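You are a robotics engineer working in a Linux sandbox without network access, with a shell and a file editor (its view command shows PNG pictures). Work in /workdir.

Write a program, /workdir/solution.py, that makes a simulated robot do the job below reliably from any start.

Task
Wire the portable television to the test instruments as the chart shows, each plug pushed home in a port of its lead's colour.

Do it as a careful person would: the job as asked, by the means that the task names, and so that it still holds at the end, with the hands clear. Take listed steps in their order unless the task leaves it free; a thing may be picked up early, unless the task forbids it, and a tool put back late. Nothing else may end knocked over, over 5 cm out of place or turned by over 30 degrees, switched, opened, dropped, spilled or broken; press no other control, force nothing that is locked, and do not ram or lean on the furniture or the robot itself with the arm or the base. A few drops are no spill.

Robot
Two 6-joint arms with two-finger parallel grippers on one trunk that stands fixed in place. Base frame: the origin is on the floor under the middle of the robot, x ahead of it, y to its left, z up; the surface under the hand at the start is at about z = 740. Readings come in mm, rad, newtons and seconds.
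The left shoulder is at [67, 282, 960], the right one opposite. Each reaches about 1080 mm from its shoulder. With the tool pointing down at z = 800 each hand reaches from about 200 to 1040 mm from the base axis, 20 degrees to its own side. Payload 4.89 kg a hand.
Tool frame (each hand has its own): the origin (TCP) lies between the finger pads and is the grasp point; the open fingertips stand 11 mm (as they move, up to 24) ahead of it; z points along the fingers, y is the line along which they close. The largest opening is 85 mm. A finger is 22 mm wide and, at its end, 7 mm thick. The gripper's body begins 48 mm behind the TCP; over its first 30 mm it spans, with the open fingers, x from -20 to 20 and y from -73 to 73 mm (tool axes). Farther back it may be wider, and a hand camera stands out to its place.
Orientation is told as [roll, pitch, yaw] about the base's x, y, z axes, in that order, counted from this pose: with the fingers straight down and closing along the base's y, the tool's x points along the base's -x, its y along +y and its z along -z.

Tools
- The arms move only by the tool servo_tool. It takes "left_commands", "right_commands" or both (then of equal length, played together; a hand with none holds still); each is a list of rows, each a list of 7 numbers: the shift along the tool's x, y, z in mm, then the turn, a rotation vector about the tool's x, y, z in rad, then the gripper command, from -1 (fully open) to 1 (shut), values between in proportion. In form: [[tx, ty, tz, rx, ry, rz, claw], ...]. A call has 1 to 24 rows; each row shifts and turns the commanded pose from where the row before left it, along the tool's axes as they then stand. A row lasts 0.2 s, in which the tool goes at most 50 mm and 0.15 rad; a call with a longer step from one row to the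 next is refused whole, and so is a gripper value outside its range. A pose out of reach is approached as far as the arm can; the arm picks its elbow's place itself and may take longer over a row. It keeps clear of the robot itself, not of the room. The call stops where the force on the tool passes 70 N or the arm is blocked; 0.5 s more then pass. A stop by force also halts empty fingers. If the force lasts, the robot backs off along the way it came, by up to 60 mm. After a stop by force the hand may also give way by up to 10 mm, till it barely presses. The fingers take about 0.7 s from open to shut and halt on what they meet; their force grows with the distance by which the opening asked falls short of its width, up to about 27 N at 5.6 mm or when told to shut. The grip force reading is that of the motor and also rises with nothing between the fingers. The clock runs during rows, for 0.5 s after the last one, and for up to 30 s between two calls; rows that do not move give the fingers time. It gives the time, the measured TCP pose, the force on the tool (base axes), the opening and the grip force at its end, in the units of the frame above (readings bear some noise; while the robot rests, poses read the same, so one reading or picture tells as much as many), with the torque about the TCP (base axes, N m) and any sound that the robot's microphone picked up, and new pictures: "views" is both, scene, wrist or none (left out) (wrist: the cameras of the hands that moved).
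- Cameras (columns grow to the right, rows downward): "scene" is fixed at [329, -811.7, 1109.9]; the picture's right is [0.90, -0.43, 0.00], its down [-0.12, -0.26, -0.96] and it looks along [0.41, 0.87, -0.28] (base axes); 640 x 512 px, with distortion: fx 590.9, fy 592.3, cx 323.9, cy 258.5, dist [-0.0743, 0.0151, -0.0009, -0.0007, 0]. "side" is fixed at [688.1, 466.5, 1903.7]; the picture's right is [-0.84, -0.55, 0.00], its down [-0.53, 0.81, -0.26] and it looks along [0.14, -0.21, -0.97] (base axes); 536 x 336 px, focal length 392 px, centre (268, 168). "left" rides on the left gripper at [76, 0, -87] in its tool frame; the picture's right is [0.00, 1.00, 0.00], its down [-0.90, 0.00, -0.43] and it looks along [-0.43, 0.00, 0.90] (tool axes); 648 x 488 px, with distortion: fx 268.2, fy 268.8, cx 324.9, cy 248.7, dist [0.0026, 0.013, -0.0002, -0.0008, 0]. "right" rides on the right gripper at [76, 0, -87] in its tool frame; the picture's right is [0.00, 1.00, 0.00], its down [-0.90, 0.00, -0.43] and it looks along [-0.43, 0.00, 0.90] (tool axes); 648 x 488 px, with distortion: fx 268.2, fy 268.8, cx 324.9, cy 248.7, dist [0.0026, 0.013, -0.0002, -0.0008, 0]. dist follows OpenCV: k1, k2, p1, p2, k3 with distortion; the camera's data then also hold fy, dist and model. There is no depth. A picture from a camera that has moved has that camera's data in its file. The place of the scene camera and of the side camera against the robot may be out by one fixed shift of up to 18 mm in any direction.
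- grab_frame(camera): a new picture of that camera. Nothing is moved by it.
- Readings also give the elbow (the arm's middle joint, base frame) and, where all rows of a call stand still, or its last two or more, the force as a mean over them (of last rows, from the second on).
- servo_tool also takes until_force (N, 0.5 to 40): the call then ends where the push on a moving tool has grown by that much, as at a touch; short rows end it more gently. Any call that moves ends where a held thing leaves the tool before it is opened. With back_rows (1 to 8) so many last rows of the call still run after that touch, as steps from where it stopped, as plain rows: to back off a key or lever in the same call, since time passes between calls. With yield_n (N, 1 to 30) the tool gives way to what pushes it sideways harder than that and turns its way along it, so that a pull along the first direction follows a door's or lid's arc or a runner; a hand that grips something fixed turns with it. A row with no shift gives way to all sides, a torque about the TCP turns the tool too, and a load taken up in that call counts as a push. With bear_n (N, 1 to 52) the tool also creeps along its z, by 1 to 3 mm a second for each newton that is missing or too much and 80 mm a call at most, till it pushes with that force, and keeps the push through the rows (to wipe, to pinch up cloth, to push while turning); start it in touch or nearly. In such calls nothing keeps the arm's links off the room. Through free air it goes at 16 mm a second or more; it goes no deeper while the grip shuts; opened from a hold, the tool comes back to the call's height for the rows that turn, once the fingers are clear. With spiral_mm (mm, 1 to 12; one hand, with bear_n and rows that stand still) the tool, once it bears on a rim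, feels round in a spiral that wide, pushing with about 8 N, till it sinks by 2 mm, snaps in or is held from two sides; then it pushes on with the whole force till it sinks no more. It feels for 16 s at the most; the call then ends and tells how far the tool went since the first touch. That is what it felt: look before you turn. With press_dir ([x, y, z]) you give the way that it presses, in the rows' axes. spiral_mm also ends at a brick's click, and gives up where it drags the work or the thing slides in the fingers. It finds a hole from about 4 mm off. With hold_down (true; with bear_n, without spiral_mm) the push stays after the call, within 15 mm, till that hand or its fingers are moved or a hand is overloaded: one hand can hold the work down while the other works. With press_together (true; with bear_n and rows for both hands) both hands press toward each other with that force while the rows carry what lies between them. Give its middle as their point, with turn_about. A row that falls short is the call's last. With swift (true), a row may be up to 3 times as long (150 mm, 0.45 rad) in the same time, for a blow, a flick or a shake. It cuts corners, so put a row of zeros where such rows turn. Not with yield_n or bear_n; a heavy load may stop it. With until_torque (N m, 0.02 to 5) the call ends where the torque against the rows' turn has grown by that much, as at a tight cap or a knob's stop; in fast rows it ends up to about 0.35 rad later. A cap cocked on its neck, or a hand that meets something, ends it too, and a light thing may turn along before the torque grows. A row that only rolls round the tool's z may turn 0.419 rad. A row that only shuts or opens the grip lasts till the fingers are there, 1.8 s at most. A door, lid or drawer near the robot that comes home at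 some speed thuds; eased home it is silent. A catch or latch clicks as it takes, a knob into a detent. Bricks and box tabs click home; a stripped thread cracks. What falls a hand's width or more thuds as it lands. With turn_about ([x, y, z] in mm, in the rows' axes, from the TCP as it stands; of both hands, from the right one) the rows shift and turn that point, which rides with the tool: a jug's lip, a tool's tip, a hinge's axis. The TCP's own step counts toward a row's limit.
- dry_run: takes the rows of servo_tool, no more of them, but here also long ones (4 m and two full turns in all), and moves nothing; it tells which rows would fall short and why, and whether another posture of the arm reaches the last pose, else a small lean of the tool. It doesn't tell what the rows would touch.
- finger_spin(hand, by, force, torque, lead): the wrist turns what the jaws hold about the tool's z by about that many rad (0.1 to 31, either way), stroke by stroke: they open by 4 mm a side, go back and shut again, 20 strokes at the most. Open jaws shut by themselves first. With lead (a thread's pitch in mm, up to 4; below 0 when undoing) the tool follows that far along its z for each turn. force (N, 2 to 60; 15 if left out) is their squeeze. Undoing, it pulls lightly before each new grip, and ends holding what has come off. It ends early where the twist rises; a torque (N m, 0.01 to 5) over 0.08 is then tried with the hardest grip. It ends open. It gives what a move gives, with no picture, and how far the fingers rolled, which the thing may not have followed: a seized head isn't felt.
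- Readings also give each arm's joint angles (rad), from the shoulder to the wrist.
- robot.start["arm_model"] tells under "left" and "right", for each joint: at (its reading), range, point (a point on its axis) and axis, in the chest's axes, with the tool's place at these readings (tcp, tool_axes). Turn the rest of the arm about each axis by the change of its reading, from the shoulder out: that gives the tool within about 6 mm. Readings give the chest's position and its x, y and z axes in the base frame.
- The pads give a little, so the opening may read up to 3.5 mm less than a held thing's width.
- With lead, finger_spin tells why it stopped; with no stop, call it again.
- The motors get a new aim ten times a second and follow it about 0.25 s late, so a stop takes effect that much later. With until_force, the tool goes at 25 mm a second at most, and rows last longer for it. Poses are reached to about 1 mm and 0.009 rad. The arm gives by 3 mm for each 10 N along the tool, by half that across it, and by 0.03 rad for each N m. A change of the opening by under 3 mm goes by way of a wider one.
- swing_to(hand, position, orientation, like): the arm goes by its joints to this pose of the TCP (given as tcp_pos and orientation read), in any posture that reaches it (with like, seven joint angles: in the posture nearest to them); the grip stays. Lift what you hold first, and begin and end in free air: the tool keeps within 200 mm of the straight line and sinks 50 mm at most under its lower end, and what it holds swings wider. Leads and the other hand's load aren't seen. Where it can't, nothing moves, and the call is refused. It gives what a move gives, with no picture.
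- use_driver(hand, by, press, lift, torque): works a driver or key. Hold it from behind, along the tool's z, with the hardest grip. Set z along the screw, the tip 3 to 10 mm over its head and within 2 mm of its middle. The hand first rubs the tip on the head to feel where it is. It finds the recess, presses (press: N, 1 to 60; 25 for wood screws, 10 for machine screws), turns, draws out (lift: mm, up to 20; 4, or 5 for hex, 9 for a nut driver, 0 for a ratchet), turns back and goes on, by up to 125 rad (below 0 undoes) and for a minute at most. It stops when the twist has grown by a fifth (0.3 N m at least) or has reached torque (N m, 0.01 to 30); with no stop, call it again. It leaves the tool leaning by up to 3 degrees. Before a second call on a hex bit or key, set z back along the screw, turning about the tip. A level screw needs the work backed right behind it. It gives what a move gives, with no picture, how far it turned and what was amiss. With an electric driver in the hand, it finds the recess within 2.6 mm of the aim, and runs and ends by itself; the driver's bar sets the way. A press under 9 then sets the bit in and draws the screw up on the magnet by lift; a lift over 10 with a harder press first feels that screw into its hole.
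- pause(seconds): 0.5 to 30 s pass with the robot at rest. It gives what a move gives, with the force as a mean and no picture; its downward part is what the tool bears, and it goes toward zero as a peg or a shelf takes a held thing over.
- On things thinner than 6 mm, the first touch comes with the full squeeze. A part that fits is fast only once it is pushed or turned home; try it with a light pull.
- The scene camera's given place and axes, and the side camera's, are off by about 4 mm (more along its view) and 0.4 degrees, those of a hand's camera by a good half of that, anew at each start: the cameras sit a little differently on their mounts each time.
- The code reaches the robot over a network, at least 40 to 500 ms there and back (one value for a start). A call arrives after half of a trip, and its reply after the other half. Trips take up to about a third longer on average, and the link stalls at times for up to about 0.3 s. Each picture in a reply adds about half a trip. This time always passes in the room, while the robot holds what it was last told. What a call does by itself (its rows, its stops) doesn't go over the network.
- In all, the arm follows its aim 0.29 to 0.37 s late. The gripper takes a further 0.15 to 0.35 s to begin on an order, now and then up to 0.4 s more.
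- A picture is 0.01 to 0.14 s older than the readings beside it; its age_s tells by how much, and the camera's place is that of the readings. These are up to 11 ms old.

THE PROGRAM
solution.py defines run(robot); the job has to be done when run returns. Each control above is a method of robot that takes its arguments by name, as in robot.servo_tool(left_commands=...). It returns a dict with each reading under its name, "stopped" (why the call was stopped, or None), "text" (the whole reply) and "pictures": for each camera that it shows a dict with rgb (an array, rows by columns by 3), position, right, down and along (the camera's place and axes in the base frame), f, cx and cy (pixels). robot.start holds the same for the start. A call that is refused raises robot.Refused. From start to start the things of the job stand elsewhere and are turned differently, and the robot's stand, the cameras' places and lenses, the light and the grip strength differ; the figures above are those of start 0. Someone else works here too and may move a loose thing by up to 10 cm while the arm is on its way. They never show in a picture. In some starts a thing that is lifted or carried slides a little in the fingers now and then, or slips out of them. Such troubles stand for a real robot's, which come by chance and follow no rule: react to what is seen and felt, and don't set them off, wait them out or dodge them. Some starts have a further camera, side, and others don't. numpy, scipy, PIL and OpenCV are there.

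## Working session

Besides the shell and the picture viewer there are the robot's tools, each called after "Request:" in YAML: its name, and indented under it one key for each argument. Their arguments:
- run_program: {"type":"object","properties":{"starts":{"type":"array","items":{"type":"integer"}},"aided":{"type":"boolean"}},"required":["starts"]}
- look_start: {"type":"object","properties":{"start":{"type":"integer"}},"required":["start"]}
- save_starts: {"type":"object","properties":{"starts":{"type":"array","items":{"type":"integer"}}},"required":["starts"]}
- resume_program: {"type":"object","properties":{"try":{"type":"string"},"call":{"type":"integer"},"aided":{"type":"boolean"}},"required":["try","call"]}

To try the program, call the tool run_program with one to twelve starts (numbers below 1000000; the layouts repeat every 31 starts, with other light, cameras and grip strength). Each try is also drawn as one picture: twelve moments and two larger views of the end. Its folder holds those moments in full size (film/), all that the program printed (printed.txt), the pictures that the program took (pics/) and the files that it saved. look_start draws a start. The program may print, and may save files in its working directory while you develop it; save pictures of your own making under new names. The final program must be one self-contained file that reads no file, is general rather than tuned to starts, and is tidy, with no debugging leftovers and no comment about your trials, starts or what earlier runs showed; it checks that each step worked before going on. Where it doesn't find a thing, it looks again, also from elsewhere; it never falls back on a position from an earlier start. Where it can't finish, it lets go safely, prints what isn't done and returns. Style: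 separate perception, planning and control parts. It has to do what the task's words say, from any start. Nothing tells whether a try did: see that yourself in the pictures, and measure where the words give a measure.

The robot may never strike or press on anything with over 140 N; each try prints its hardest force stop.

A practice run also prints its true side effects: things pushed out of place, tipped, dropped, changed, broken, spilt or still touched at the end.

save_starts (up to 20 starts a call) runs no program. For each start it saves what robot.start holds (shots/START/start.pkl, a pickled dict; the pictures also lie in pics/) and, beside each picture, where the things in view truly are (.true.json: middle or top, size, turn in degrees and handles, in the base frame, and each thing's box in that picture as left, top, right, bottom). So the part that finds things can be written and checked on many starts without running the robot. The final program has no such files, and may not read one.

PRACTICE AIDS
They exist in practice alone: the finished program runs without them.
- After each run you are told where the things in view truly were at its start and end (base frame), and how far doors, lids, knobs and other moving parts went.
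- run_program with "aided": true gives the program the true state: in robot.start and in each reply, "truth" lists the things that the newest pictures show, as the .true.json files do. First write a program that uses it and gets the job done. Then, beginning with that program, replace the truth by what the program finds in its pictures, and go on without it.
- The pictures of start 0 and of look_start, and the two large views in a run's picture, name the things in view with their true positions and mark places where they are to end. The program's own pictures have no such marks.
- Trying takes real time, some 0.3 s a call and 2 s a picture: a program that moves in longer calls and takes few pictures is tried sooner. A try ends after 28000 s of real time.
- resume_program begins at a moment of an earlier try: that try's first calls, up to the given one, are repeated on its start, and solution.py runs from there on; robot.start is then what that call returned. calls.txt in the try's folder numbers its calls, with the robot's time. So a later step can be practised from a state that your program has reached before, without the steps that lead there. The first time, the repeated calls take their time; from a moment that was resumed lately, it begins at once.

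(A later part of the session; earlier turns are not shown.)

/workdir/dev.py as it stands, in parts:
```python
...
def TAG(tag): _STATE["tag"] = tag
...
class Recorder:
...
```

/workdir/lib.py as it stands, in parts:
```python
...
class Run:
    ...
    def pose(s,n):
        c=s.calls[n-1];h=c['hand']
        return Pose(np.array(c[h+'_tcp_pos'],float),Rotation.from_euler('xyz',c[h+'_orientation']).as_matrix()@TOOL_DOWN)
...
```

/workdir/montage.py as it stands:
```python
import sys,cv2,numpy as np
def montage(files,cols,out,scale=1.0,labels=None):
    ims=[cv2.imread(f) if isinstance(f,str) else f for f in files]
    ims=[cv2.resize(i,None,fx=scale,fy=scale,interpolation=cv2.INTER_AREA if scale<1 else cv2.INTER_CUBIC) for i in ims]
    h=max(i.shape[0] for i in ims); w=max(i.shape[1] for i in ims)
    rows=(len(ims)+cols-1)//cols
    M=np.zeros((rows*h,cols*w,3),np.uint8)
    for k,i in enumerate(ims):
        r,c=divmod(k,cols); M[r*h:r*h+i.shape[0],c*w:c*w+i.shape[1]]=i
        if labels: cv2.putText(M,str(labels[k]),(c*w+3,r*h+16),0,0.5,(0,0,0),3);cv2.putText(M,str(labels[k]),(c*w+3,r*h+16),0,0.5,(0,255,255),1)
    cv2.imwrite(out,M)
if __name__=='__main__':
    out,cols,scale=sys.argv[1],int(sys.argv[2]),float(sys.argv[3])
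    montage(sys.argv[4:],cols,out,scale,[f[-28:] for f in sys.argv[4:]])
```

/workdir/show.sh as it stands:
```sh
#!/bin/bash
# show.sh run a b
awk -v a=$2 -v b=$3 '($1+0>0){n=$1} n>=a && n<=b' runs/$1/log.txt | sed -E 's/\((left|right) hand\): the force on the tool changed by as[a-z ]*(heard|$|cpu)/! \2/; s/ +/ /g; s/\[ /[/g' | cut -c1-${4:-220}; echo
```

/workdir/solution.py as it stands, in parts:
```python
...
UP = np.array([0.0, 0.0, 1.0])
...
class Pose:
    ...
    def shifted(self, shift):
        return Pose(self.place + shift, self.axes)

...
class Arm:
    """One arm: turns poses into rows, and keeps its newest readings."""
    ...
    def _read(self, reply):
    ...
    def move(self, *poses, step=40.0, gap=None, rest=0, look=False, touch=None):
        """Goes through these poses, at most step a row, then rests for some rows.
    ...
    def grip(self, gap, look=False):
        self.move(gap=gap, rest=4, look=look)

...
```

View /workdir/runs/009_start6/film.png

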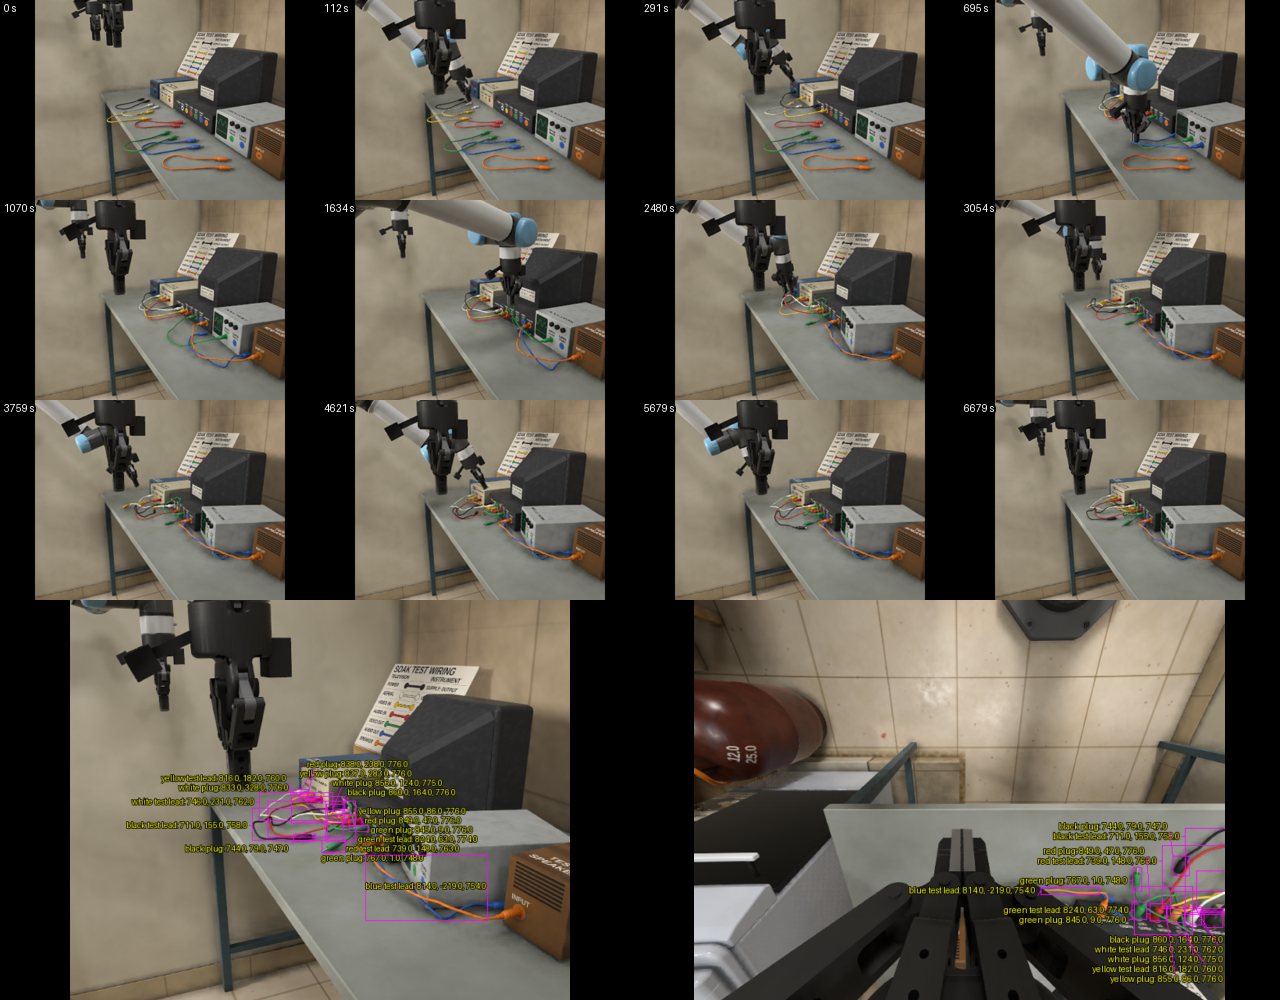

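```bash
cd /workdir && cat lib.py pics.py; sed -n 290,300p runs/009_start6/calls.txt | cut -c1-200; cp solution.py keep_009.py
cat > exp.py <<'E'
import sys,glob
src=''.join(open(f).read() for f in sorted(glob.glob('/workdir/src/[a-z]_*.py')))+open('/workdir/dev.py').read()+'\n'+open(sys.argv[1]).read()
compile(src,'solution.py','exec'); open('/workdir/solution.py','w').write(src); print('exp built')
E
mkdir -p ex; cat > ex/e1.py <<'E'
def run(robot):
    robot = Recorder(robot)
    arm = Arm(robot, "right"); arm.claw = 1.0
    def shot():
        arm._read(robot.servo_tool(right_commands=[[0,0,0,0,0,0,arm.claw]], views="both"))
    TAG("held"); shot()
    arm.grip(21); TAG("open"); shot()
    for k in range(4):
        arm.move(arm.pose.shifted(15*UP), step=5, touch=5); shot()
    arm.grip(50); shot()
    arm.move(arm.pose.shifted(25*UP), step=5, touch=5); shot()
E
python3 exp.py ex/e1.py
```

```text
import pickle,time,sys,glob,json,os
for f in sorted(glob.glob('/workdir/src/[a-z]_*.py')): exec(compile(open(f).read(),f,'exec'))
np.set_printoptions(precision=2,suppress=True,linewidth=200)
from montage import montage
PAL=dict(black=(40,40,40),white=(255,255,255),yellow=(0,220,255),red=(0,0,230),green=(0,180,0),blue=(255,80,0),orange=(0,130,255))
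def paint(maps):
    out=np.zeros(maps[0].shape+(3,),np.float32)+np.array([150,130,140])
    for m,c in zip(maps,COLOURS): out=out*(1-m[...,None])+m[...,None]*np.array(PAL[c])
    return out.astype(np.uint8)
def load_all(f):
    out=[]
    with open(f,'rb') as h:
        while True:
            try: out.append(pickle.load(h))
            except EOFError: return out
class Run:
    def __init__(s,d):
        s.d=d if '/' in d else '/workdir/runs/'+d; s.calls=load_all(s.d+'/calls.pkl'); s.kept=load_all(s.d+'/kept.pkl')
        fs=sorted((f[:-5] for f in glob.glob(s.d+'/pics/*.json') if not os.path.basename(f).startswith('000')),key=lambda f:int(os.path.basename(f).split('_')[0]))
        ns=[c['n'] for c in s.calls if c['pics']]; s.files=dict(zip(ns,fs[len(fs)-len(ns):]))
        if len(fs)!=len(ns): print('pic count',len(fs),len(ns))
    def get(s,key,n=10**9):
        v=[k[key] for m,k in s.kept if key in k and m<=n]
        return v[-1] if v else [k[key] for m,k in s.kept if key in k][0]
    def ports(s,n=10**9): return [Port(p['centre'],p['yaw'],p['colour']) for p in s.get('ports',n)]
    def cam(s,n):
        h=s.calls[n-1]['pics'][0]; f=s.files[n]
        p=json.load(open(f+'.json')); p['rgb']=cv2.imread(f+'.png')[...,::-1].copy()
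        return Camera(p,h,s.get('mounts',n)[h])
    def pose(s,n):
        c=s.calls[n-1];h=c['hand']
        return Pose(np.array(c[h+'_tcp_pos'],float),Rotation.from_euler('xyz',c[h+'_orientation']).as_matrix()@TOOL_DOWN)
    def im(s,n): return s.cam(n).rgb[...,::-1].copy()
if os.path.exists('/workdir/v/a.png'): os.remove('/workdir/v/a.png')
QUIET=False
def trace(*a):
    if not QUIET: print('  ',*a)
Plug.__repr__ = lambda p: f"<{p.colour[:3]} {p.front[0]:.0f} {p.front[1]:.0f} {p.front[2]:.0f} {np.degrees(p.yaw):.0f}d s{p.score:.2f}>"
from lib import *
# pics.py cols scale crop(0/1) run:n,n,n ...
cols,scale,crop=int(sys.argv[1]),float(sys.argv[2]),int(sys.argv[3]); ims=[];lab=[]
for a in sys.argv[4:]:
    d,ns=a.split(':'); r=Run(d)
    for n in ns.split(','):
        rng=range(int(n.split('-')[0]),int(n.split('-')[-1])+1)
        for k in rng:
            if k<=len(r.calls) and r.calls[k-1]["pics"]:
                im=r.im(k)
                im=np.clip(im*(125/np.median(im[:260])),0,255).astype(np.uint8)
                ims.append(im[{0:np.s_[:,:],1:np.s_[0:350,110:540],2:np.s_[190:370,245:405],3:np.s_[0:290,:]}[crop]]); lab.append(f"{d.split('start')[1]}:{k} {r.calls[k-1]['tag']}")
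montage(ims,cols,'v/a.png',scale,lab)
290 678.3 s servo_tool
291 680.1 s servo_tool
292 684.4 s servo_tool
293 689.1 s servo_tool
294 691.1 s servo_tool
295 695.0 s servo_tool
296 697.0 s servo_tool
297 699.9 s servo_tool
298 701.2 s servo_tool
299 703.1 s servo_tool
300 704.8 s servo_tool
exp built
```

Request:
resume_program:
  try: "009_start6"
  call: 295

```text
start 6: the program ran to its end; ended at 712 s after 15 calls; force stops 0; side effects: sk blue lead is still touched; picture: runs/010_start6/film.png
truly, at the start (base frame, mm): black test lead middle [698.0, 317.0, 743.0]; black plug middle [795.0, 380.0, 746.0], turned -69.0 degrees; black plug middle [812.0, 335.0, 746.0], turned -69.0 degrees; white test lead middle [703.0, 206.0, 743.0]; white plug middle [803.0, 264.0, 746.0], turned -71.0 degrees; white plug middle [818.0, 219.0, 746.0], turned -71.0 degrees; yellow test lead middle [631.0, 149.0, 743.0]; yellow plug middle [764.0, 163.0, 747.0], turned -86.0 degrees; yellow plug middle [719.0, 89.0, 746.0], turned -105.0 degrees; red test lead middle [719.0, 31.0, 743.0]; red plug middle [835.0, -8.0, 746.0], turned -116.0 degrees; red plug middle [805.0, -38.0, 746.0], turned -118.0 degrees; green test lead middle [629.0, -125.0, 744.0]; green plug middle [739.0, -79.0, 746.0], turned -79.0 degrees; green plug middle [744.0, -129.0, 747.0], turned -81.0 degrees; blue test lead middle [679.0, -173.0, 743.0]
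truly, at the end (base frame, mm): black test lead middle [787.0, 247.0, 763.0]; black plug middle [867.0, 392.0, 776.0], turned -85.0 degrees; black plug middle [875.0, 117.0, 776.0], turned -91.0 degrees; white test lead middle [784.0, 208.0, 760.0]; white plug middle [876.0, 307.0, 776.0], turned -90.0 degrees; white plug middle [874.0, 78.0, 776.0], turned -91.0 degrees; yellow test lead middle [777.0, 152.0, 757.0]; yellow plug middle [878.0, 262.0, 776.0], turned -90.0 degrees; yellow plug middle [877.0, 39.0, 776.0], turned -91.0 degrees; red test lead middle [771.0, 137.0, 751.0]; red plug middle [878.0, 217.0, 776.0], turned -90.0 degrees; red plug middle [855.0, -3.0, 747.0], turned -144.0 degrees; green test lead middle [779.0, -157.0, 758.0]; green plug middle [877.0, -39.0, 776.0], turned -90.0 degrees; green plug middle [877.0, -269.0, 776.0], turned -91.0 degrees; blue test lead middle [776.0, -232.0, 801.0]
```

```bash
cd /workdir && cat runs/010_start6/log.txt | cut -c1-200; ls runs/010_start6/pics | wc -l;  ls runs/010_start6/pics | tail -50 | grep png | tr '\n' ' '; ./show.sh 009_start6 165 212 200
```

```text
1 held r t690 [ 726.2 -173.4  775.5] [ 0  0 15] F [ 1.3 -1.4 -0.5] o 2.7 PIC  
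2 held r t692 [ 726.2 -173.4  775.5] [ 0  0 15] F [0.  0.2 0.7] o 21.3   
3 open r t694 [ 726.1 -173.4  775.5] [ 0  0 15] F [-0.4  0.3 -0.6] o 21.3 PIC  
4 open r t696 [ 726.6 -173.1  790.5] [ 0  0 15] F [0.9 0.9 0.1] o 21.3   
5 open r t696 [ 726.6 -173.1  790.3] [ 0  0 15] F [-0.4  0.4  0. ] o 21.3 PIC  
6 open r t698 [ 724.9 -174.2  804.5] [ 0  0 15] F [ 0.1 -1.   0. ] o 21.3   
7 open r t700 [ 724.9 -174.2  804.6] [ 0  0 15] F [0.  0.3 0.1] o 21.3 PIC  
8 open r t701 [ 726.7 -173.9  819.9] [ 0  0 15] F [-0.2 -0.6  0. ] o 21.3   
9 open r t702 [ 726.8 -173.8  819.9] [ 0  0 15] F [ 0.4 -0.4 -0.3] o 21.3 PIC  
10 open r t704 [ 725.9 -173.1  834.7] [ 0  0 15] F [ 1.5 -0.8 -0.5] o 21.3   
11 open r t705 [ 725.9 -173.1  834.6] [ 0  0 15] F [ 0.5 -1.4  0.1] o 21.3 PIC  
12 open r t708 [ 725.9 -173.1  834.6] [ 0  0 15] F [ 0.4  0.7 -0.5] o 50.1   
13 open r t709 [ 725.9 -173.1  834.6] [ 0  0 15] F [ 0.1 -0.1  0.6] o 50.1 PIC  
14 open r t711 [ 725.7 -173.3  860.4] [ 0  0 15] F [-0.4 -1.2 -0.3] o 50.1   
15 open r t712 [ 725.7 -173.4  860.3] [ 0  0 15] F [-0.1  0.2 -1. ] o 50.1 PIC  
32
346_right.png 346_scene.png 348_right.png 348_scene.png 350_right.png 350_scene.png 352_right.png 352_scene.png 354_right.png 354_scene.png 356_right.png 356_scene.png 358_right.png 358_scene.png 360_right.png 360_scene.png 165 local red l t387 [829.2 53.9 873.9] [0 -3 0] F [-0.8 0.5 0.6] o 0.0 PIC 
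166 local red l t389 [745.7 -15.6 877.7] [0 -22 0] F [-0.5 -0.6 -0.7] o 0.0 PIC 
167 local red l t391 [826.7 -88.6 875.4] [0 -3 0] F [-0.5 0.2 0.1] o 0.0 PIC 
# seen [<blu 803.1 -178.9 746.5 -15d s0.92>, <red 812.2 -41.3 746.5 -30d s0.90>, <gre 752.5 -126.9 746.5 7d s0.90>, <red 843.0 -9.6 746.5 -22d s0.88>, <gre 746.5 -78.9 746.5 7d s0.88>, <blu 702.6 -201
# fit <red 811.3 -40.3 746.5 -28d s0.90> 389 free 391 rise -1.0 pitch 0
# fit <red 841.0 -9.9 746.5 -26d s0.88> 382 free 385 rise -1.0 pitch 0
# option <red 811.3 -40.3 746.5 -28d s0.90> [884.9 0.4 776. ] [94. 160.] (26, array([-2.8, -5.3, 0. ]), 3)
# option <red 841.0 -9.9 746.5 -26d s0.88> [885.1 217. 776. ] [128. 35.] (26, array([0., 0., 0.]), 0)
168 above l t394 [817.6 0.8 825.2] [0 -20 -26] F [-0.2 0.3 -0.1] o 0.0 cpu1.1
169 enter l t397 [819.8 1.1 781. ] [0 -20 -26] F [0.3 -0.1 0.4] o 0.0 
170 hover l t399 [820.6 0.8 780.7] [0 -20 -26] F [-1. 0. 0.6] o 25.9 PIC 
# held [111.9 30.4 27.2] [75.7] [2.3]
171 down l t401 [820.6 -0.5 767.3] [0 -20 -26] F [-0.5 -0.1 0. ] o 25.9 
172 shut l t403 [820.6 -0.5 767.2] [0 -20 -26] F [0. -0.4 -0.7] o 12.9 
173 exit l t405 [820.8 -0. 776.8] [0 -20 -26] F [-0.1 -0.1 -0.3] o 12.9 
174 carry l t410 [820.5 68.2 824.7] [0 -20 -18] F [0.3 0.7 -0.2] o 12.9 
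175 carry l t416 [819.9 187.1 825.6] [0 -20 -4] F [-0.8 -0.1 0.5] o 12.9 
176 carry l t419 [838.3 216.3 825.9] [0 -20 0] F [-0.3 -0.9 -0.2] o 12.9 
177 aim 0 0 l t421 [842.1 218. 794.2] [0 -20 0] F [0.2 -0.8 0.6] o 12.9 
178 aim 0 0 l t422 [842. 218. 794.1] [0 -20 0] F [0.5 0.2 -0.1] o 12.9 
179 aim 0 0 l t424 [843.2 216.3 797.1] [0 -20 0] F [-0.1 0. 0.1] o 12.9 
180 aimed l t425 [843.2 216.3 797. ] [0 -20 0] F [0.4 0.5 -0.5] o 12.9 PIC 
181 push l t429 [861.7 216.6 797.3] [0 -20 0] F [-2.1 0.6 -0.3] o 12.9 row 19 ! heard: snap 
182 press l t431 [861.7 216.6 797.3] [0 -20 0] F [-1.8 -0.4 -1.2] o 12.9 row 6 ! 
# depth red -1.1 snap
183 let go l t434 [861.7 216.5 798.3] [0 -20 0] F [-0.2 0.2 -0.4] o 20.4 
184 let go l t436 [852.5 216.8 833. ] [0 -20 0] F [0. -0.2 0.3] o 20.4 
185 let go l t437 [841.8 214.4 863.9] [0 -20 0] F [-0.6 0. 0.3] o 20.4 
186 local red l t439 [824.7 38.9 872.3] [0 -3 0] F [-0.2 -0.1 0.3] o 0.1 PIC 
187 local red l t441 [746.2 -28.4 880.8] [0 -22 0] F [0.3 0.3 -0.3] o 0.1 PIC 
188 local red l t443 [824.2 -100.8 872. ] [0 -4 0] F [0.3 0.1 0.2] o 0.1 PIC 
# seen [<blu 792.5 -225.5 746.5 -15d s0.93>, <blu 804.5 -179.0 746.5 -15d s0.92>, <gre 752.4 -127.0 746.5 7d s0.90>, <gre 746.4 -79.0 746.5 7d s0.89>, <red 802.5 -19.5 746.5 -60d s0.87>, <blu 701.0 -2
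# fit <red 801.4 -18.7 746.5 -62d s0.87> 379 free 386 rise -2.0 pitch 0
# option <red 801.4 -18.7 746.5 -62d s0.87> [884.9 0.4 776. ] [14.] (26, array([0., 0., 0.]), 0)
189 above l t447 [787.6 5.3 828.4] [0 -20 -62] F [0.1 0.4 -0.9] o 0.1 
190 enter l t450 [792. 0.1 780.8] [0 -20 -62] F [0. -1. -0.6] o 0.1 
191 hover l t452 [790.8 2. 782.8] [0 -20 -61] F [-0.1 -0.1 -0.4] o 25.6 PIC 
# held [111.2 31.4 27.6] [75.1] [2.7]
192 down l t454 [791.3 2.5 767.4] [0 -20 -62] F [-0.4 0.9 0.6] o 25.6 
193 shut l t456 [791.3 2.5 767.4] [0 -20 -62] F [-0.5 0. -0.2] o 12.9 
194 exit l t458 [790.5 2.8 776.3] [0 -20 -62] F [0. -0.7 0.1] o 12.9 
195 carry l t462 [836.9 -1.3 795.6] [0 -20 0] F [-0.2 0.2 0. ] o 12.9 
196 aim 0 0 l t464 [840.6 1.4 796.8] [0 -20 0] F [0. 0. -0.5] o 12.9 
197 aim 0 0 l t464 [840.7 1.3 796.9] [0 -20 0] F [0.1 -0.3 0. ] o 12.9 
198 aim 0 0 l t466 [841.5 -0.2 797. ] [0 -20 0] F [0.2 -0.1 0.2] o 12.9 
199 aimed l t467 [841.4 -0.2 796.9] [0 -20 0] F [-0.1 -0.3 -0.2] o 12.9 PIC 
200 push l t472 [860.8 -0.2 797.2] [0 -20 0] F [-1.2 -0.1 -0.5] o 12.9 row 21 ! heard: snap 
201 press l t474 [860.8 -0.4 797.1] [0 -20 0] F [-0.5 -0.8 -0.3] o 12.9 row 6 ! 
# depth red -0.7 snap
202 let go l t476 [860.8 -0.3 797.2] [0 -20 0] F [-0.1 0.6 -0.6] o 20.6 
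203 let go l t478 [851.6 -1.2 832.3] [0 -20 0] F [0. 0.1 0.4] o 20.6 
204 let go l t479 [841.1 -1.7 865.8] [0 -20 0] F [-0.4 -0.2 -0.1] o 20.6 
# order ['green', 'blue', 'orange']
205 park l t483 [499.2 371.7 1022.7] [0 0 0] F [-0.6 0.7 0.2] o 20.6 
206 local blue r t486 [821.7 -288.3 869.4] [0 -3 0] F [0.7 -0.1 -0.3] o 0.0 PIC 
207 local blue r t488 [749.4 -224. 884.3] [0 -22 0] F [-0.5 0.9 -0.2] o 0.0 PIC 
208 local blue r t490 [825.7 -149.5 868.4] [0 -3 0] F [0.3 0.1 -0.9] o 0.0 PIC 
# seen [<blu 791.0 -225.1 746.5 -15d s0.94>, <blu 803.0 -178.6 746.5 -15d s0.94>, <ora 801.6 -371.0 746.5 -30d s0.92>, <ora 825.6 -329.0 746.5 -30d s0.91>, <gre 752.4 -126.7 746.5 7d s0.91>, <gre 746.
# fit <blu 790.6 -224.7 746.5 -14d s0.94> 446 free 447 rise -0.5 pitch 0
# stage <blu 790.6 -224.7 746.5 -14d s0.94> <blu 838.6 -224.7 746.5 -11d s0.00> 20 (26, array([0., 0., 0.]), 0)
209 above r t493 [766. -219.7 828.1] [0 -20 -14] F [-0.2 -0.5 -0.2] o 0.0 cpu1.0
210 enter r t496 [769. -218.1 780.1] [0 -20 -14] F [0.1 0.1 1.1] o 0.0 
211 hover r t498 [768.4 -218.6 782.6] [0 -20 -14] F [-0.8 -0.2 -0.5] o 26.0 PIC 
# held [36.2 66.5 134. ] [73.] [221.5]
212 down r t500 [768.6 -218.8 768. ] [0 -20 -14] F [-0.8 -0.3 -0.3] o 26.0 
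```

View /workdir/runs/010_start6/film.png

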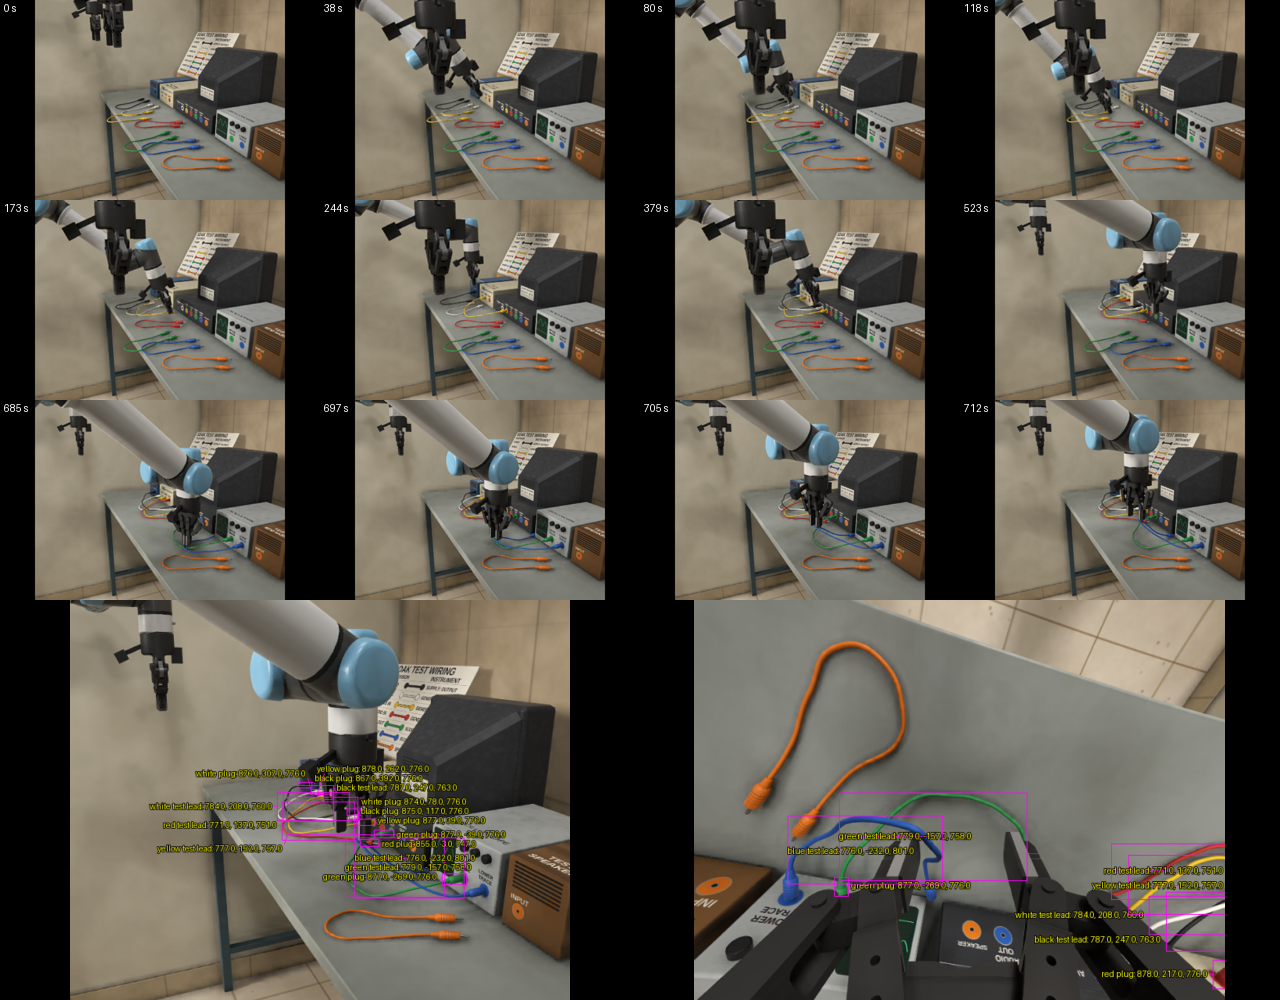

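```bash
cd /workdir && cat montage.py; python3 - <<'E'
import cv2,glob,numpy as np
from montage import montage
fs=sorted(glob.glob('runs/010_start6/pics/3*_right.png'))
montage([cv2.imread(f)[60:420,120:520] for f in fs],4,'v/a.png',1.0,[f[-13:] for f in fs])
fs=sorted(glob.glob('runs/010_start6/pics/3*_scene.png'))
montage([cv2.imread(f)[190:450,230:480] for f in fs],4,'v/b.png',1.6,[f[-13:] for f in fs])
E
```

```text
import sys,cv2,numpy as np
def montage(files,cols,out,scale=1.0,labels=None):
    ims=[cv2.imread(f) if isinstance(f,str) else f for f in files]
    ims=[cv2.resize(i,None,fx=scale,fy=scale,interpolation=cv2.INTER_AREA if scale<1 else cv2.INTER_CUBIC) for i in ims]
    h=max(i.shape[0] for i in ims); w=max(i.shape[1] for i in ims)
    rows=(len(ims)+cols-1)//cols
    M=np.zeros((rows*h,cols*w,3),np.uint8)
    for k,i in enumerate(ims):
        r,c=divmod(k,cols); M[r*h:r*h+i.shape[0],c*w:c*w+i.shape[1]]=i
        if labels: cv2.putText(M,str(labels[k]),(c*w+3,r*h+16),0,0.5,(0,0,0),3);cv2.putText(M,str(labels[k]),(c*w+3,r*h+16),0,0.5,(0,255,255),1)
    cv2.imwrite(out,M)
if __name__=='__main__':
    out,cols,scale=sys.argv[1],int(sys.argv[2]),float(sys.argv[3])
    montage(sys.argv[4:],cols,out,scale,[f[-28:] for f in sys.argv[4:]])
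```

View /workdir/v/a.png

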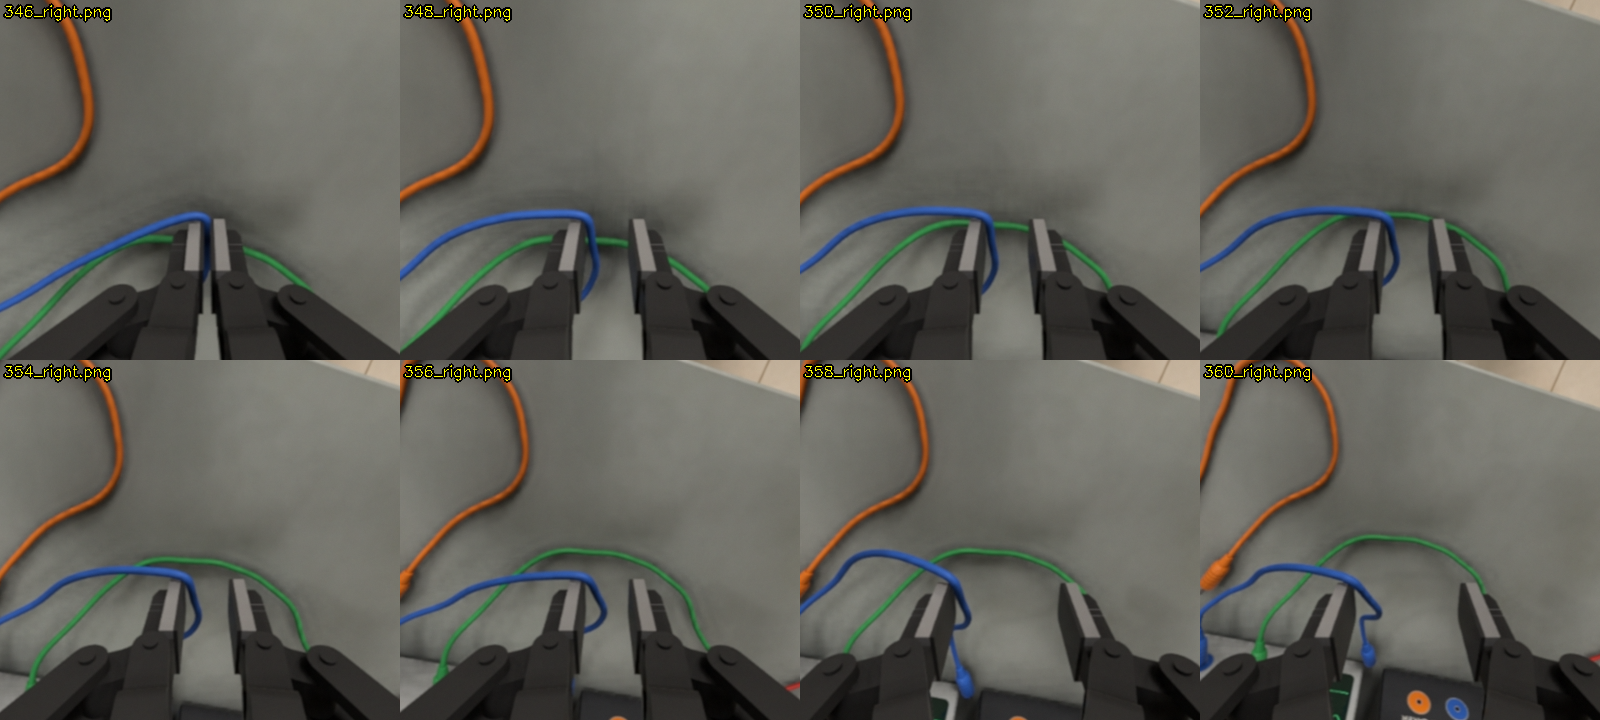

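View /workdir/v/b.png

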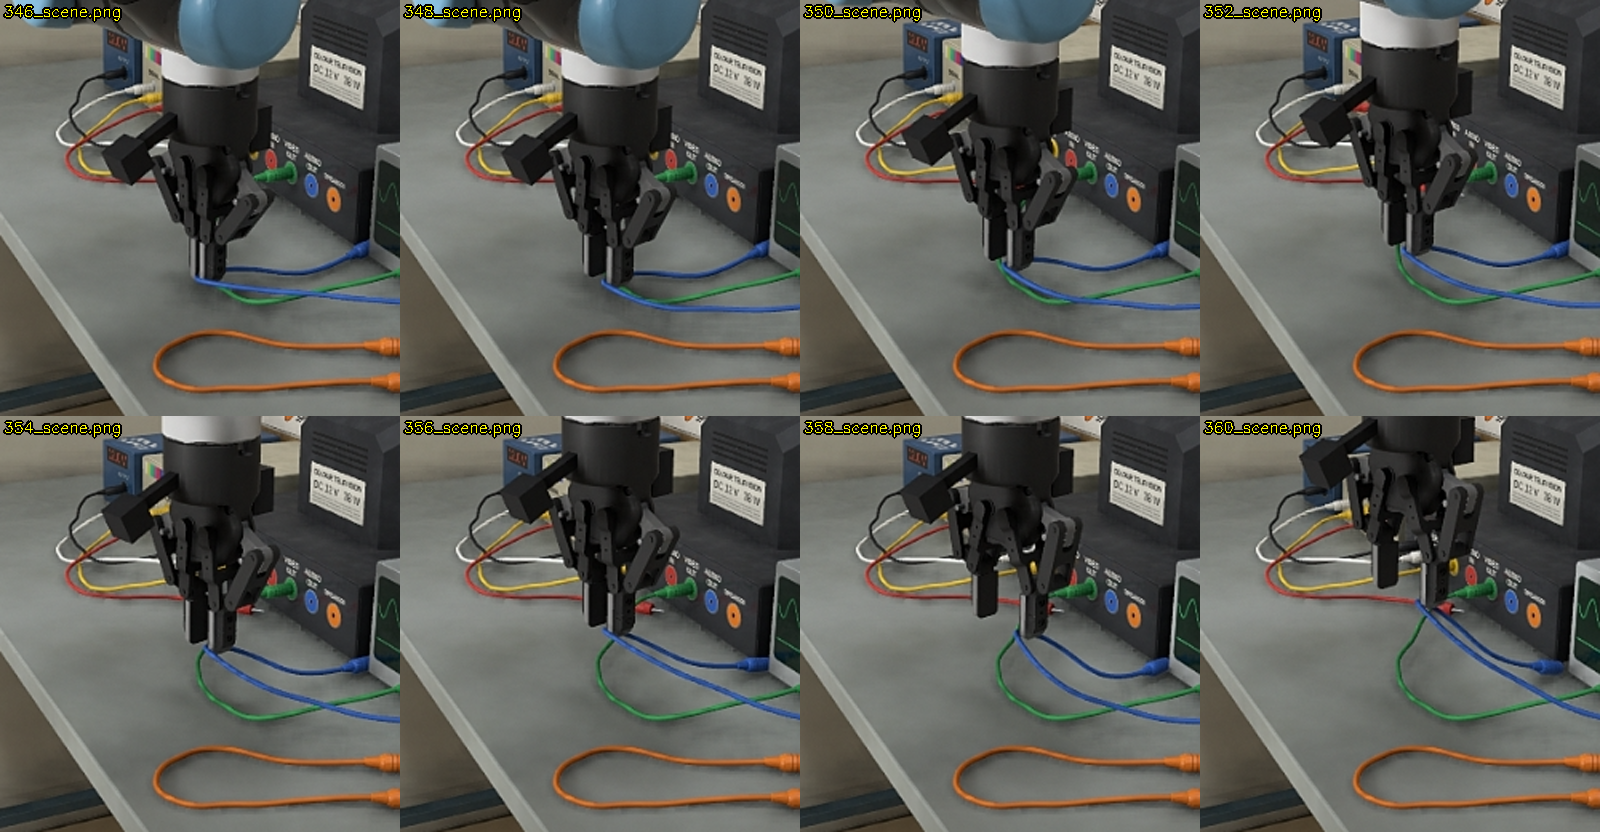

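```bash
cd /workdir && f(){ echo "=== $1"; ./show.sh 009_start$1 $2 $3 230 | grep -v "^[0-9]* \(local\|aim\|aimed\|press\|above\|hover\|shut\)\|# held\|# fit"; }; f 0 92 135; f 0 190 228; f 2 205 245; f 10 258 300
```

```text
=== 0
92 let go l t208 [861.9 127.6 797.8] [0 -20 0] F [0.8 0.7 -0.3] o 20.6 
93 let go l t210 [851.2 127.7 832.5] [0 -20 0] F [-0.7 0.8 -0.5] o 20.6 
94 let go l t211 [840.6 126.3 865.2] [0 -20 0] F [-0.2 -0.3 -0.1] o 20.6 
# order ['red', 'yellow', 'black', 'green', 'blue', 'orange']
95 port l t213 [822.2 49. 876.1] [0 -30 0] F [-0.9 -0.2 -0.2] o 0.0 PIC 
# shift red [-0.2 -0.1 0. ]
96 port l t215 [811.1 267.8 876.1] [0 -30 1] F [-0.8 0.9 0.8] o 0.0 PIC 
# shift red [0.4 -0.1 0. ]
# seen [<gre 780.5 -112.9 746.5 -30d s0.93>, <gre 804.5 -70.9 746.5 -30d s0.92>, <red 779.2 85.8 746.5 -7d s0.91>, <yel 827.2 191.5 746.5 7d s0.89>, <yel 842.3 105.6 746.5 0d s0.89>, <red 765.7 40.8 746.5 -7d s0.89>]
# option <red 778.0 86.5 746.5 -5d s0.91> [874.2 267.2 776.1] [186. 31.] (26, array([0., 0., 0.]), 22)
# option <red 764.9 40.6 746.5 -10d s0.89> [885. 49.5 776. ] [31. 158.] (26, array([0., 0., 0.]), 0)
101 enter l t226 [741.7 44.2 782.7] [0 -20 -10] F [-0.9 -0.3 -0.7] o 0.0 
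103 down l t229 [741.4 44.7 766.3] [0 -20 -10] F [0.7 -0.3 -0.9] o 26.3 
105 exit l t232 [741.4 44.4 776.6] [0 -20 -10] F [0.5 0.1 -0.7] o 12.8 
106 carry l t238 [836.4 49.6 796. ] [0 -20 0] F [1.2 -0.5 0. ] o 12.8 
111 push l t247 [860.8 49.5 795.8] [0 -20 0] F [0. -0.4 -1. ] o 12.8 row 21 ! heard: snap 
# depth red -0.4 snap
113 let go l t250 [860.8 49.5 795.8] [0 -20 0] F [0.7 0.2 0.9] o 20.8 
114 let go l t253 [850.9 49.3 830.7] [0 -20 0] F [0.9 0.3 0.5] o 20.8 
115 let go l t254 [840.6 50. 865. ] [0 -20 0] F [-0.9 -0.4 -0.3] o 20.8 
# seen [<gre 779.7 -111.8 746.5 -30d s0.93>, <gre 805.2 -71.3 746.5 -30d s0.93>, <yel 829.4 192.6 746.5 7d s0.89>, <yel 843.0 106.7 746.5 0d s0.87>, <red 813.0 97.7 746.5 0d s0.86>, <gre 692.4 -60.3 746.5 150d s0.42>]
# option <red 811.3 99.3 746.5 1d s0.86> [874.2 267.2 776.1] [27.] (26, array([0.1, -6. , 0. ]), 76)
# seen [<gre 805.2 -71.3 746.5 -30d s0.92>, <gre 779.7 -111.8 746.5 -30d s0.92>, <yel 829.4 192.6 746.5 7d s0.89>, <red 813.0 99.2 746.5 0d s0.85>, <yel 843.0 106.7 746.5 0d s0.84>]
# drag [811.3 99.3 746.5] (array([678.4, 70.8, 764.5]), 55, array([657.7, -6.5, 776.5]), <red 769.6 70.6 746.5 35d s0.00>)
122 cable l t269 [679.3 70.6 820. ] [0 0 40] F [1.7 0.4 -0.5] o 18.0 cpu1.8
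123 cable l t272 [677.9 71.2 764.3] [0 0 40] F [-0.8 0.7 0.4] o 18.0 row 14 ! 
124 cable l t274 [677.9 71.2 764.3] [0 0 40] F [-0.2 -0.5 -0.1] o 3.7 
125 drag l t280 [658.4 -2.8 776.3] [0 0 35] F [-0.1 1.1 0.8] o 3.7 
126 drag l t281 [657.8 -6.1 764.8] [0 0 35] F [1.2 -0.3 0.9] o 3.7 
127 let go l t284 [657.7 -6.1 764.8] [0 0 35] F [-0.8 0.1 -0.4] o 21.8 
128 let go l t287 [657.9 -6.1 825.1] [0 0 35] F [-0.5 0.6 0.2] o 21.8 
129 let go l t288 [647.6 -5.8 865.7] [0 0 35] F [-0.1 1. 0. ] o 21.8 
# seen [<gre 780.7 -112.7 746.5 -30d s0.92>, <yel 827.5 191.6 746.5 7d s0.91>, <yel 841.0 104.0 746.5 -7d s0.90>, <gre 806.2 -72.2 746.5 -30d s0.88>, <red 725.4 92.7 746.5 82d s0.86>]
# option <red 725.9 92.9 746.5 83d s0.86> [874.2 267.2 776.1] [35.] (26, array([0., 0., 0.]), 1)
134 enter l t302 [722.9 68.9 781.8] [0 -20 82] F [0. 0.4 0.4] o 0.1 

=== 0
190 let go l t425 [829.4 312. 865.2] [0 -20 1] F [0.1 -0.1 -0.6] o 21.1 
# order ['black', 'green', 'blue', 'orange']
191 port l t427 [822.5 166.7 876.4] [0 -30 -1] F [0.5 -0.3 -0.1] o 0.0 PIC 
# shift black [0.1 0.1 0. ]
192 port l t429 [817.6 447. 874.8] [0 -30 0] F [0. 0.6 0.2] o 0.0 PIC 
# shift black [0.3 0.2 0. ]
# seen [<bla 771.5 431.5 746.5 38d s0.79>, <bla 802.9 384.0 746.5 0d s0.79>]
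# option <bla 770.1 430.4 746.5 38d s0.79> [881.2 445.9 776.3] [163. 34.] (26, array([0., 0., 0.]), 0)
# option <bla 801.6 384.3 746.5 2d s0.79> [884.9 166.5 776. ] [35. 236.] (26, array([0., 0., 0.]), 0)
197 enter l t442 [752.9 416.6 782. ] [0 -20 38] F [-0.1 0.5 0.2] o 0.0 
199 down l t445 [752.1 416.3 766.8] [0 -20 38] F [0.2 0.1 0.1] o 26.1 
201 exit l t448 [752. 416.5 776.6] [0 -20 38] F [0.2 -1.2 0.2] o 12.7 
202 carry l t454 [837.9 446.3 796.4] [0 -20 -1] F [-0.5 -0.2 -0.6] o 12.7 
207 push l t462 [858.9 446.4 795.5] [0 -20 -1] F [0. 0.5 -2.8] o 12.7 row 17 ! heard: snap 
# depth black 0.5 snap
209 let go l t466 [858.7 446.8 797.6] [0 -20 -1] F [0.1 -0.6 -0.3] o 20.8 
210 let go l t468 [848.5 446.8 832.6] [0 -20 -1] F [0.8 -0.6 -0.2] o 20.8 
211 let go l t469 [838.8 445.3 863.8] [0 -20 -1] F [-0.4 -0.5 0.3] o 20.8 
# seen [<bla 819.9 366.4 746.5 -75d s0.62>]
# option <bla 819.1 369.8 745.0 -70d s0.62> [884.9 166.5 776. ] [32.] None
# seen [<bla 819.9 366.4 746.5 -75d s0.59>]
# drag [819.1 369.8 745. ] (array([800.2, 418.3, 764.5]), 33, array([761.6, 428.7, 772.5]), <bla 798.0 391.4 746.5 -46d s0.00>)
218 cable l t486 [800.3 418.2 819.4] [0 0 -67] F [1.2 0.5 0.4] o 17.9 cpu1.7
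219 cable l t489 [800.4 418.9 765.3] [0 0 -68] F [-0.5 -0.3 0. ] o 17.9 
220 cable l t491 [800.5 418.8 765.3] [0 0 -68] F [-0.2 0.1 0.7] o 2.4 
221 drag l t495 [761.3 428.5 764.9] [0 0 -46] F [0.3 0.2 0.7] o 2.4 
222 let go l t497 [761.3 428.5 764.8] [0 0 -46] F [0.1 -0.1 -1. ] o 20.4 
223 let go l t500 [761.1 428.3 825. ] [0 0 -46] F [1.3 0.6 0.1] o 20.4 
224 let go l t502 [752. 428.5 864.1] [0 0 -46] F [0. 0.4 0.8] o 20.4 
# seen [<bla 793.9 370.5 746.5 -75d s0.63>]
# option <bla 794.7 372.2 744.9 -71d s0.63> [884.9 166.5 776. ] [34.] (26, array([2. , -5.7, 0. ]), 2)

=== 2
208 push l t460 [861.8 261.6 796. ] [0 -20 0] F [-1.3 -2.6 -0.2] o 12.9 row 21 ! heard: snap 
# depth yellow -0.2 snap
210 let go l t463 [862. 262.3 796. ] [0 -20 0] F [0.3 -0.4 0. ] o 20.6 
211 let go l t466 [851.6 262.8 830.8] [0 -20 0] F [-0.6 0.5 0.1] o 20.6 
212 let go l t466 [842. 263.1 863.6] [0 -20 0] F [-0.1 -0.4 0.1] o 20.6 
# seen []
# seen [<bla 823.5 432.1 746.5 38d s0.85>, <bla 851.5 390.1 746.5 30d s0.81>]
# seen [<bla 824.0 432.7 746.5 38d s0.86>, <bla 850.5 389.2 746.5 30d s0.83>]
# seen []
# seen [<blu 694.8 -136.7 746.5 135d s0.41>]
# seen [<bla 823.1 431.0 746.5 38d s0.84>, <bla 849.6 389.0 746.5 30d s0.79>, <bla 796.4 355.4 746.5 -142d s0.40>]
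# seen [<blu 696.3 -136.7 746.5 135d s0.42>]
# drag [877.7 158.4 742. ] (array([809.6, 126.3, 764.5]), 45, array([757.7, 156.3, 780.5]), <yel 832.9 157.6 746.5 1d s0.00>)
234 cable l t510 [809.7 125.6 819. ] [0 0 23] F [-0.2 -0.5 0.1] o 18.0 cpu1.9
235 cable l t514 [807.9 127.9 765.5] [0 0 23] F [-1. 0.1 0.2] o 18.0 
236 cable l t516 [808.1 127.9 765.4] [0 0 23] F [0.4 -0.5 0.5] o 3.1 
237 drag l t521 [758.6 155.1 765.5] [0 0 1] F [-0.4 -0.1 0.8] o 3.1 
238 let go l t523 [758.6 155.1 765.5] [0 0 1] F [-0.6 0. -0.1] o 21.1 
239 let go l t526 [758.7 155.1 825.9] [0 0 1] F [0. -0.7 -0.7] o 21.1 
240 let go l t527 [748.2 155.2 865. ] [0 0 1] F [0.7 0.1 -0.1] o 21.1 
# seen [<yel 873.0 137.4 746.5 7d s0.90>]
# option <yel 871.2 138.7 746.5 11d s0.90> [885. 38.7 776. ] [16.] (26, array([0., 0., 0.]), 1)
245 enter l t538 [848.8 134.8 781.2] [0 -20 11] F [0. 0.1 -0.5] o 0.1 

=== 10
258 push r t569 [858.4 -270. 795.4] [0 -20 0] F [6. -0.1 -0.7] o 12.7 row 17 ! 
# depth blue -1.6 snap
260 let go r t574 [860.5 -271.3 794.6] [0 -20 0] F [-0.8 -0.2 0.7] o 20.7 
261 let go r t576 [851.1 -270.2 830.8] [0 -20 0] F [0.2 0.1 -0.6] o 20.7 
262 let go r t577 [839.1 -269.9 864.1] [0 -20 0] F [-0.3 -0.1 -0.1] o 20.7 
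# order ['green', 'orange']
263 port r t579 [824.3 -220.4 875.8] [0 -30 0] F [-0.2 0.8 0. ] o 0.0 PIC 
# shift green [-0.2 -0.2 0. ]
264 port r t582 [821. 7.6 877.3] [1 -30 0] F [-0.6 0.7 -0.8] o 0.0 PIC 
# shift green [0.3 -0.1 0. ]
# seen [<gre 809.5 -2.6 746.5 7d s0.88>, <gre 810.7 -62.4 746.5 -30d s0.71>]
# option <gre 807.8 -3.5 746.5 5d s0.88> [884.8 10.7 775.9] [155. 13.] (26, array([0., 0., 0.]), 0)
# option <gre 809.9 -63.4 746.5 -33d s0.71> [885.1 -220.2 775.7] [26. 187.] (26, array([15.4, -31.4, 0. ]), 101)
269 enter r t593 [788.2 -3. 781.9] [0 -20 5] F [0. -0.7 -0.6] o 0.0 
271 down r t596 [784.8 -6.2 768.4] [0 -20 4] F [0.8 0.6 0.7] o 26.2 
273 exit r t600 [784.7 -6.3 777.8] [0 -20 4] F [-0.2 0.2 -0.2] o 12.8 
274 carry r t604 [835.7 10.7 797.3] [0 -20 1] F [0.1 -0.1 -0.3] o 12.8 
278 push r t611 [861. 10.5 797.6] [0 -20 0] F [-1.4 0.4 -0.9] o 12.8 row 20 ! heard: snap 
# depth green -0.8 snap
280 let go r t615 [861. 10.5 799. ] [0 -20 0] F [-0.2 -0.3 0.1] o 20.7 
281 let go r t617 [851.9 10.6 834.4] [0 -20 0] F [0.2 -0.2 0.1] o 20.7 
282 let go r t618 [840.3 9.8 863.8] [0 -20 0] F [-0.4 0. -0.4] o 20.7 
# seen [<gre 820.8 -77.7 746.5 -68d s0.70>]
# option <gre 819.3 -75.8 746.4 -66d s0.70> [885.1 -220.2 775.7] [24.] None
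# seen [<gre 820.8 -77.7 746.5 -68d s0.70>]
# drag [819.3 -75.8 746.4] (array([795.9, -23.3, 764.5]), 42, array([726.6, 16.7, 772.5]), <gre 767.3 -23.9 746.5 -45d s0.00>)
289 cable r t633 [799.7 -23. 818.2] [0 0 -65] F [0.1 -0.1 0.1] o 18.2 cpu2.1
290 cable r t637 [794.2 -23.2 766.6] [0 0 -65] F [0. -0.3 -0.3] o 18.2 
291 cable r t639 [793.8 -22.2 766.6] [0 0 -65] F [0. 0.5 -0.3] o 2.5 
292 drag r t644 [726.1 16.4 766.2] [0 0 -45] F [0.4 -0.4 1.7] o 2.5 
293 let go r t646 [726.1 16.4 766.2] [0 0 -45] F [-0.1 -0.9 1. ] o 21.3 
294 let go r t649 [726.5 16.4 822.6] [0 0 -45] F [0.3 0.3 0.3] o 21.3 
295 let go r t650 [715.2 15.1 865.7] [0 0 -45] F [0. 0.3 -0.7] o 21.3 
# seen [<gre 720.3 -53.6 746.5 -112d s0.88>]
# option <gre 721.0 -51.9 746.5 -113d s0.88> [885.1 -220.2 775.7] [36.] (26, array([5.5, -2.4, 0. ]), 2)
300 enter r t664 [731.6 -28.6 782.9] [0 -20 -113] F [0.6 0. -0.5] o 0.0 
```

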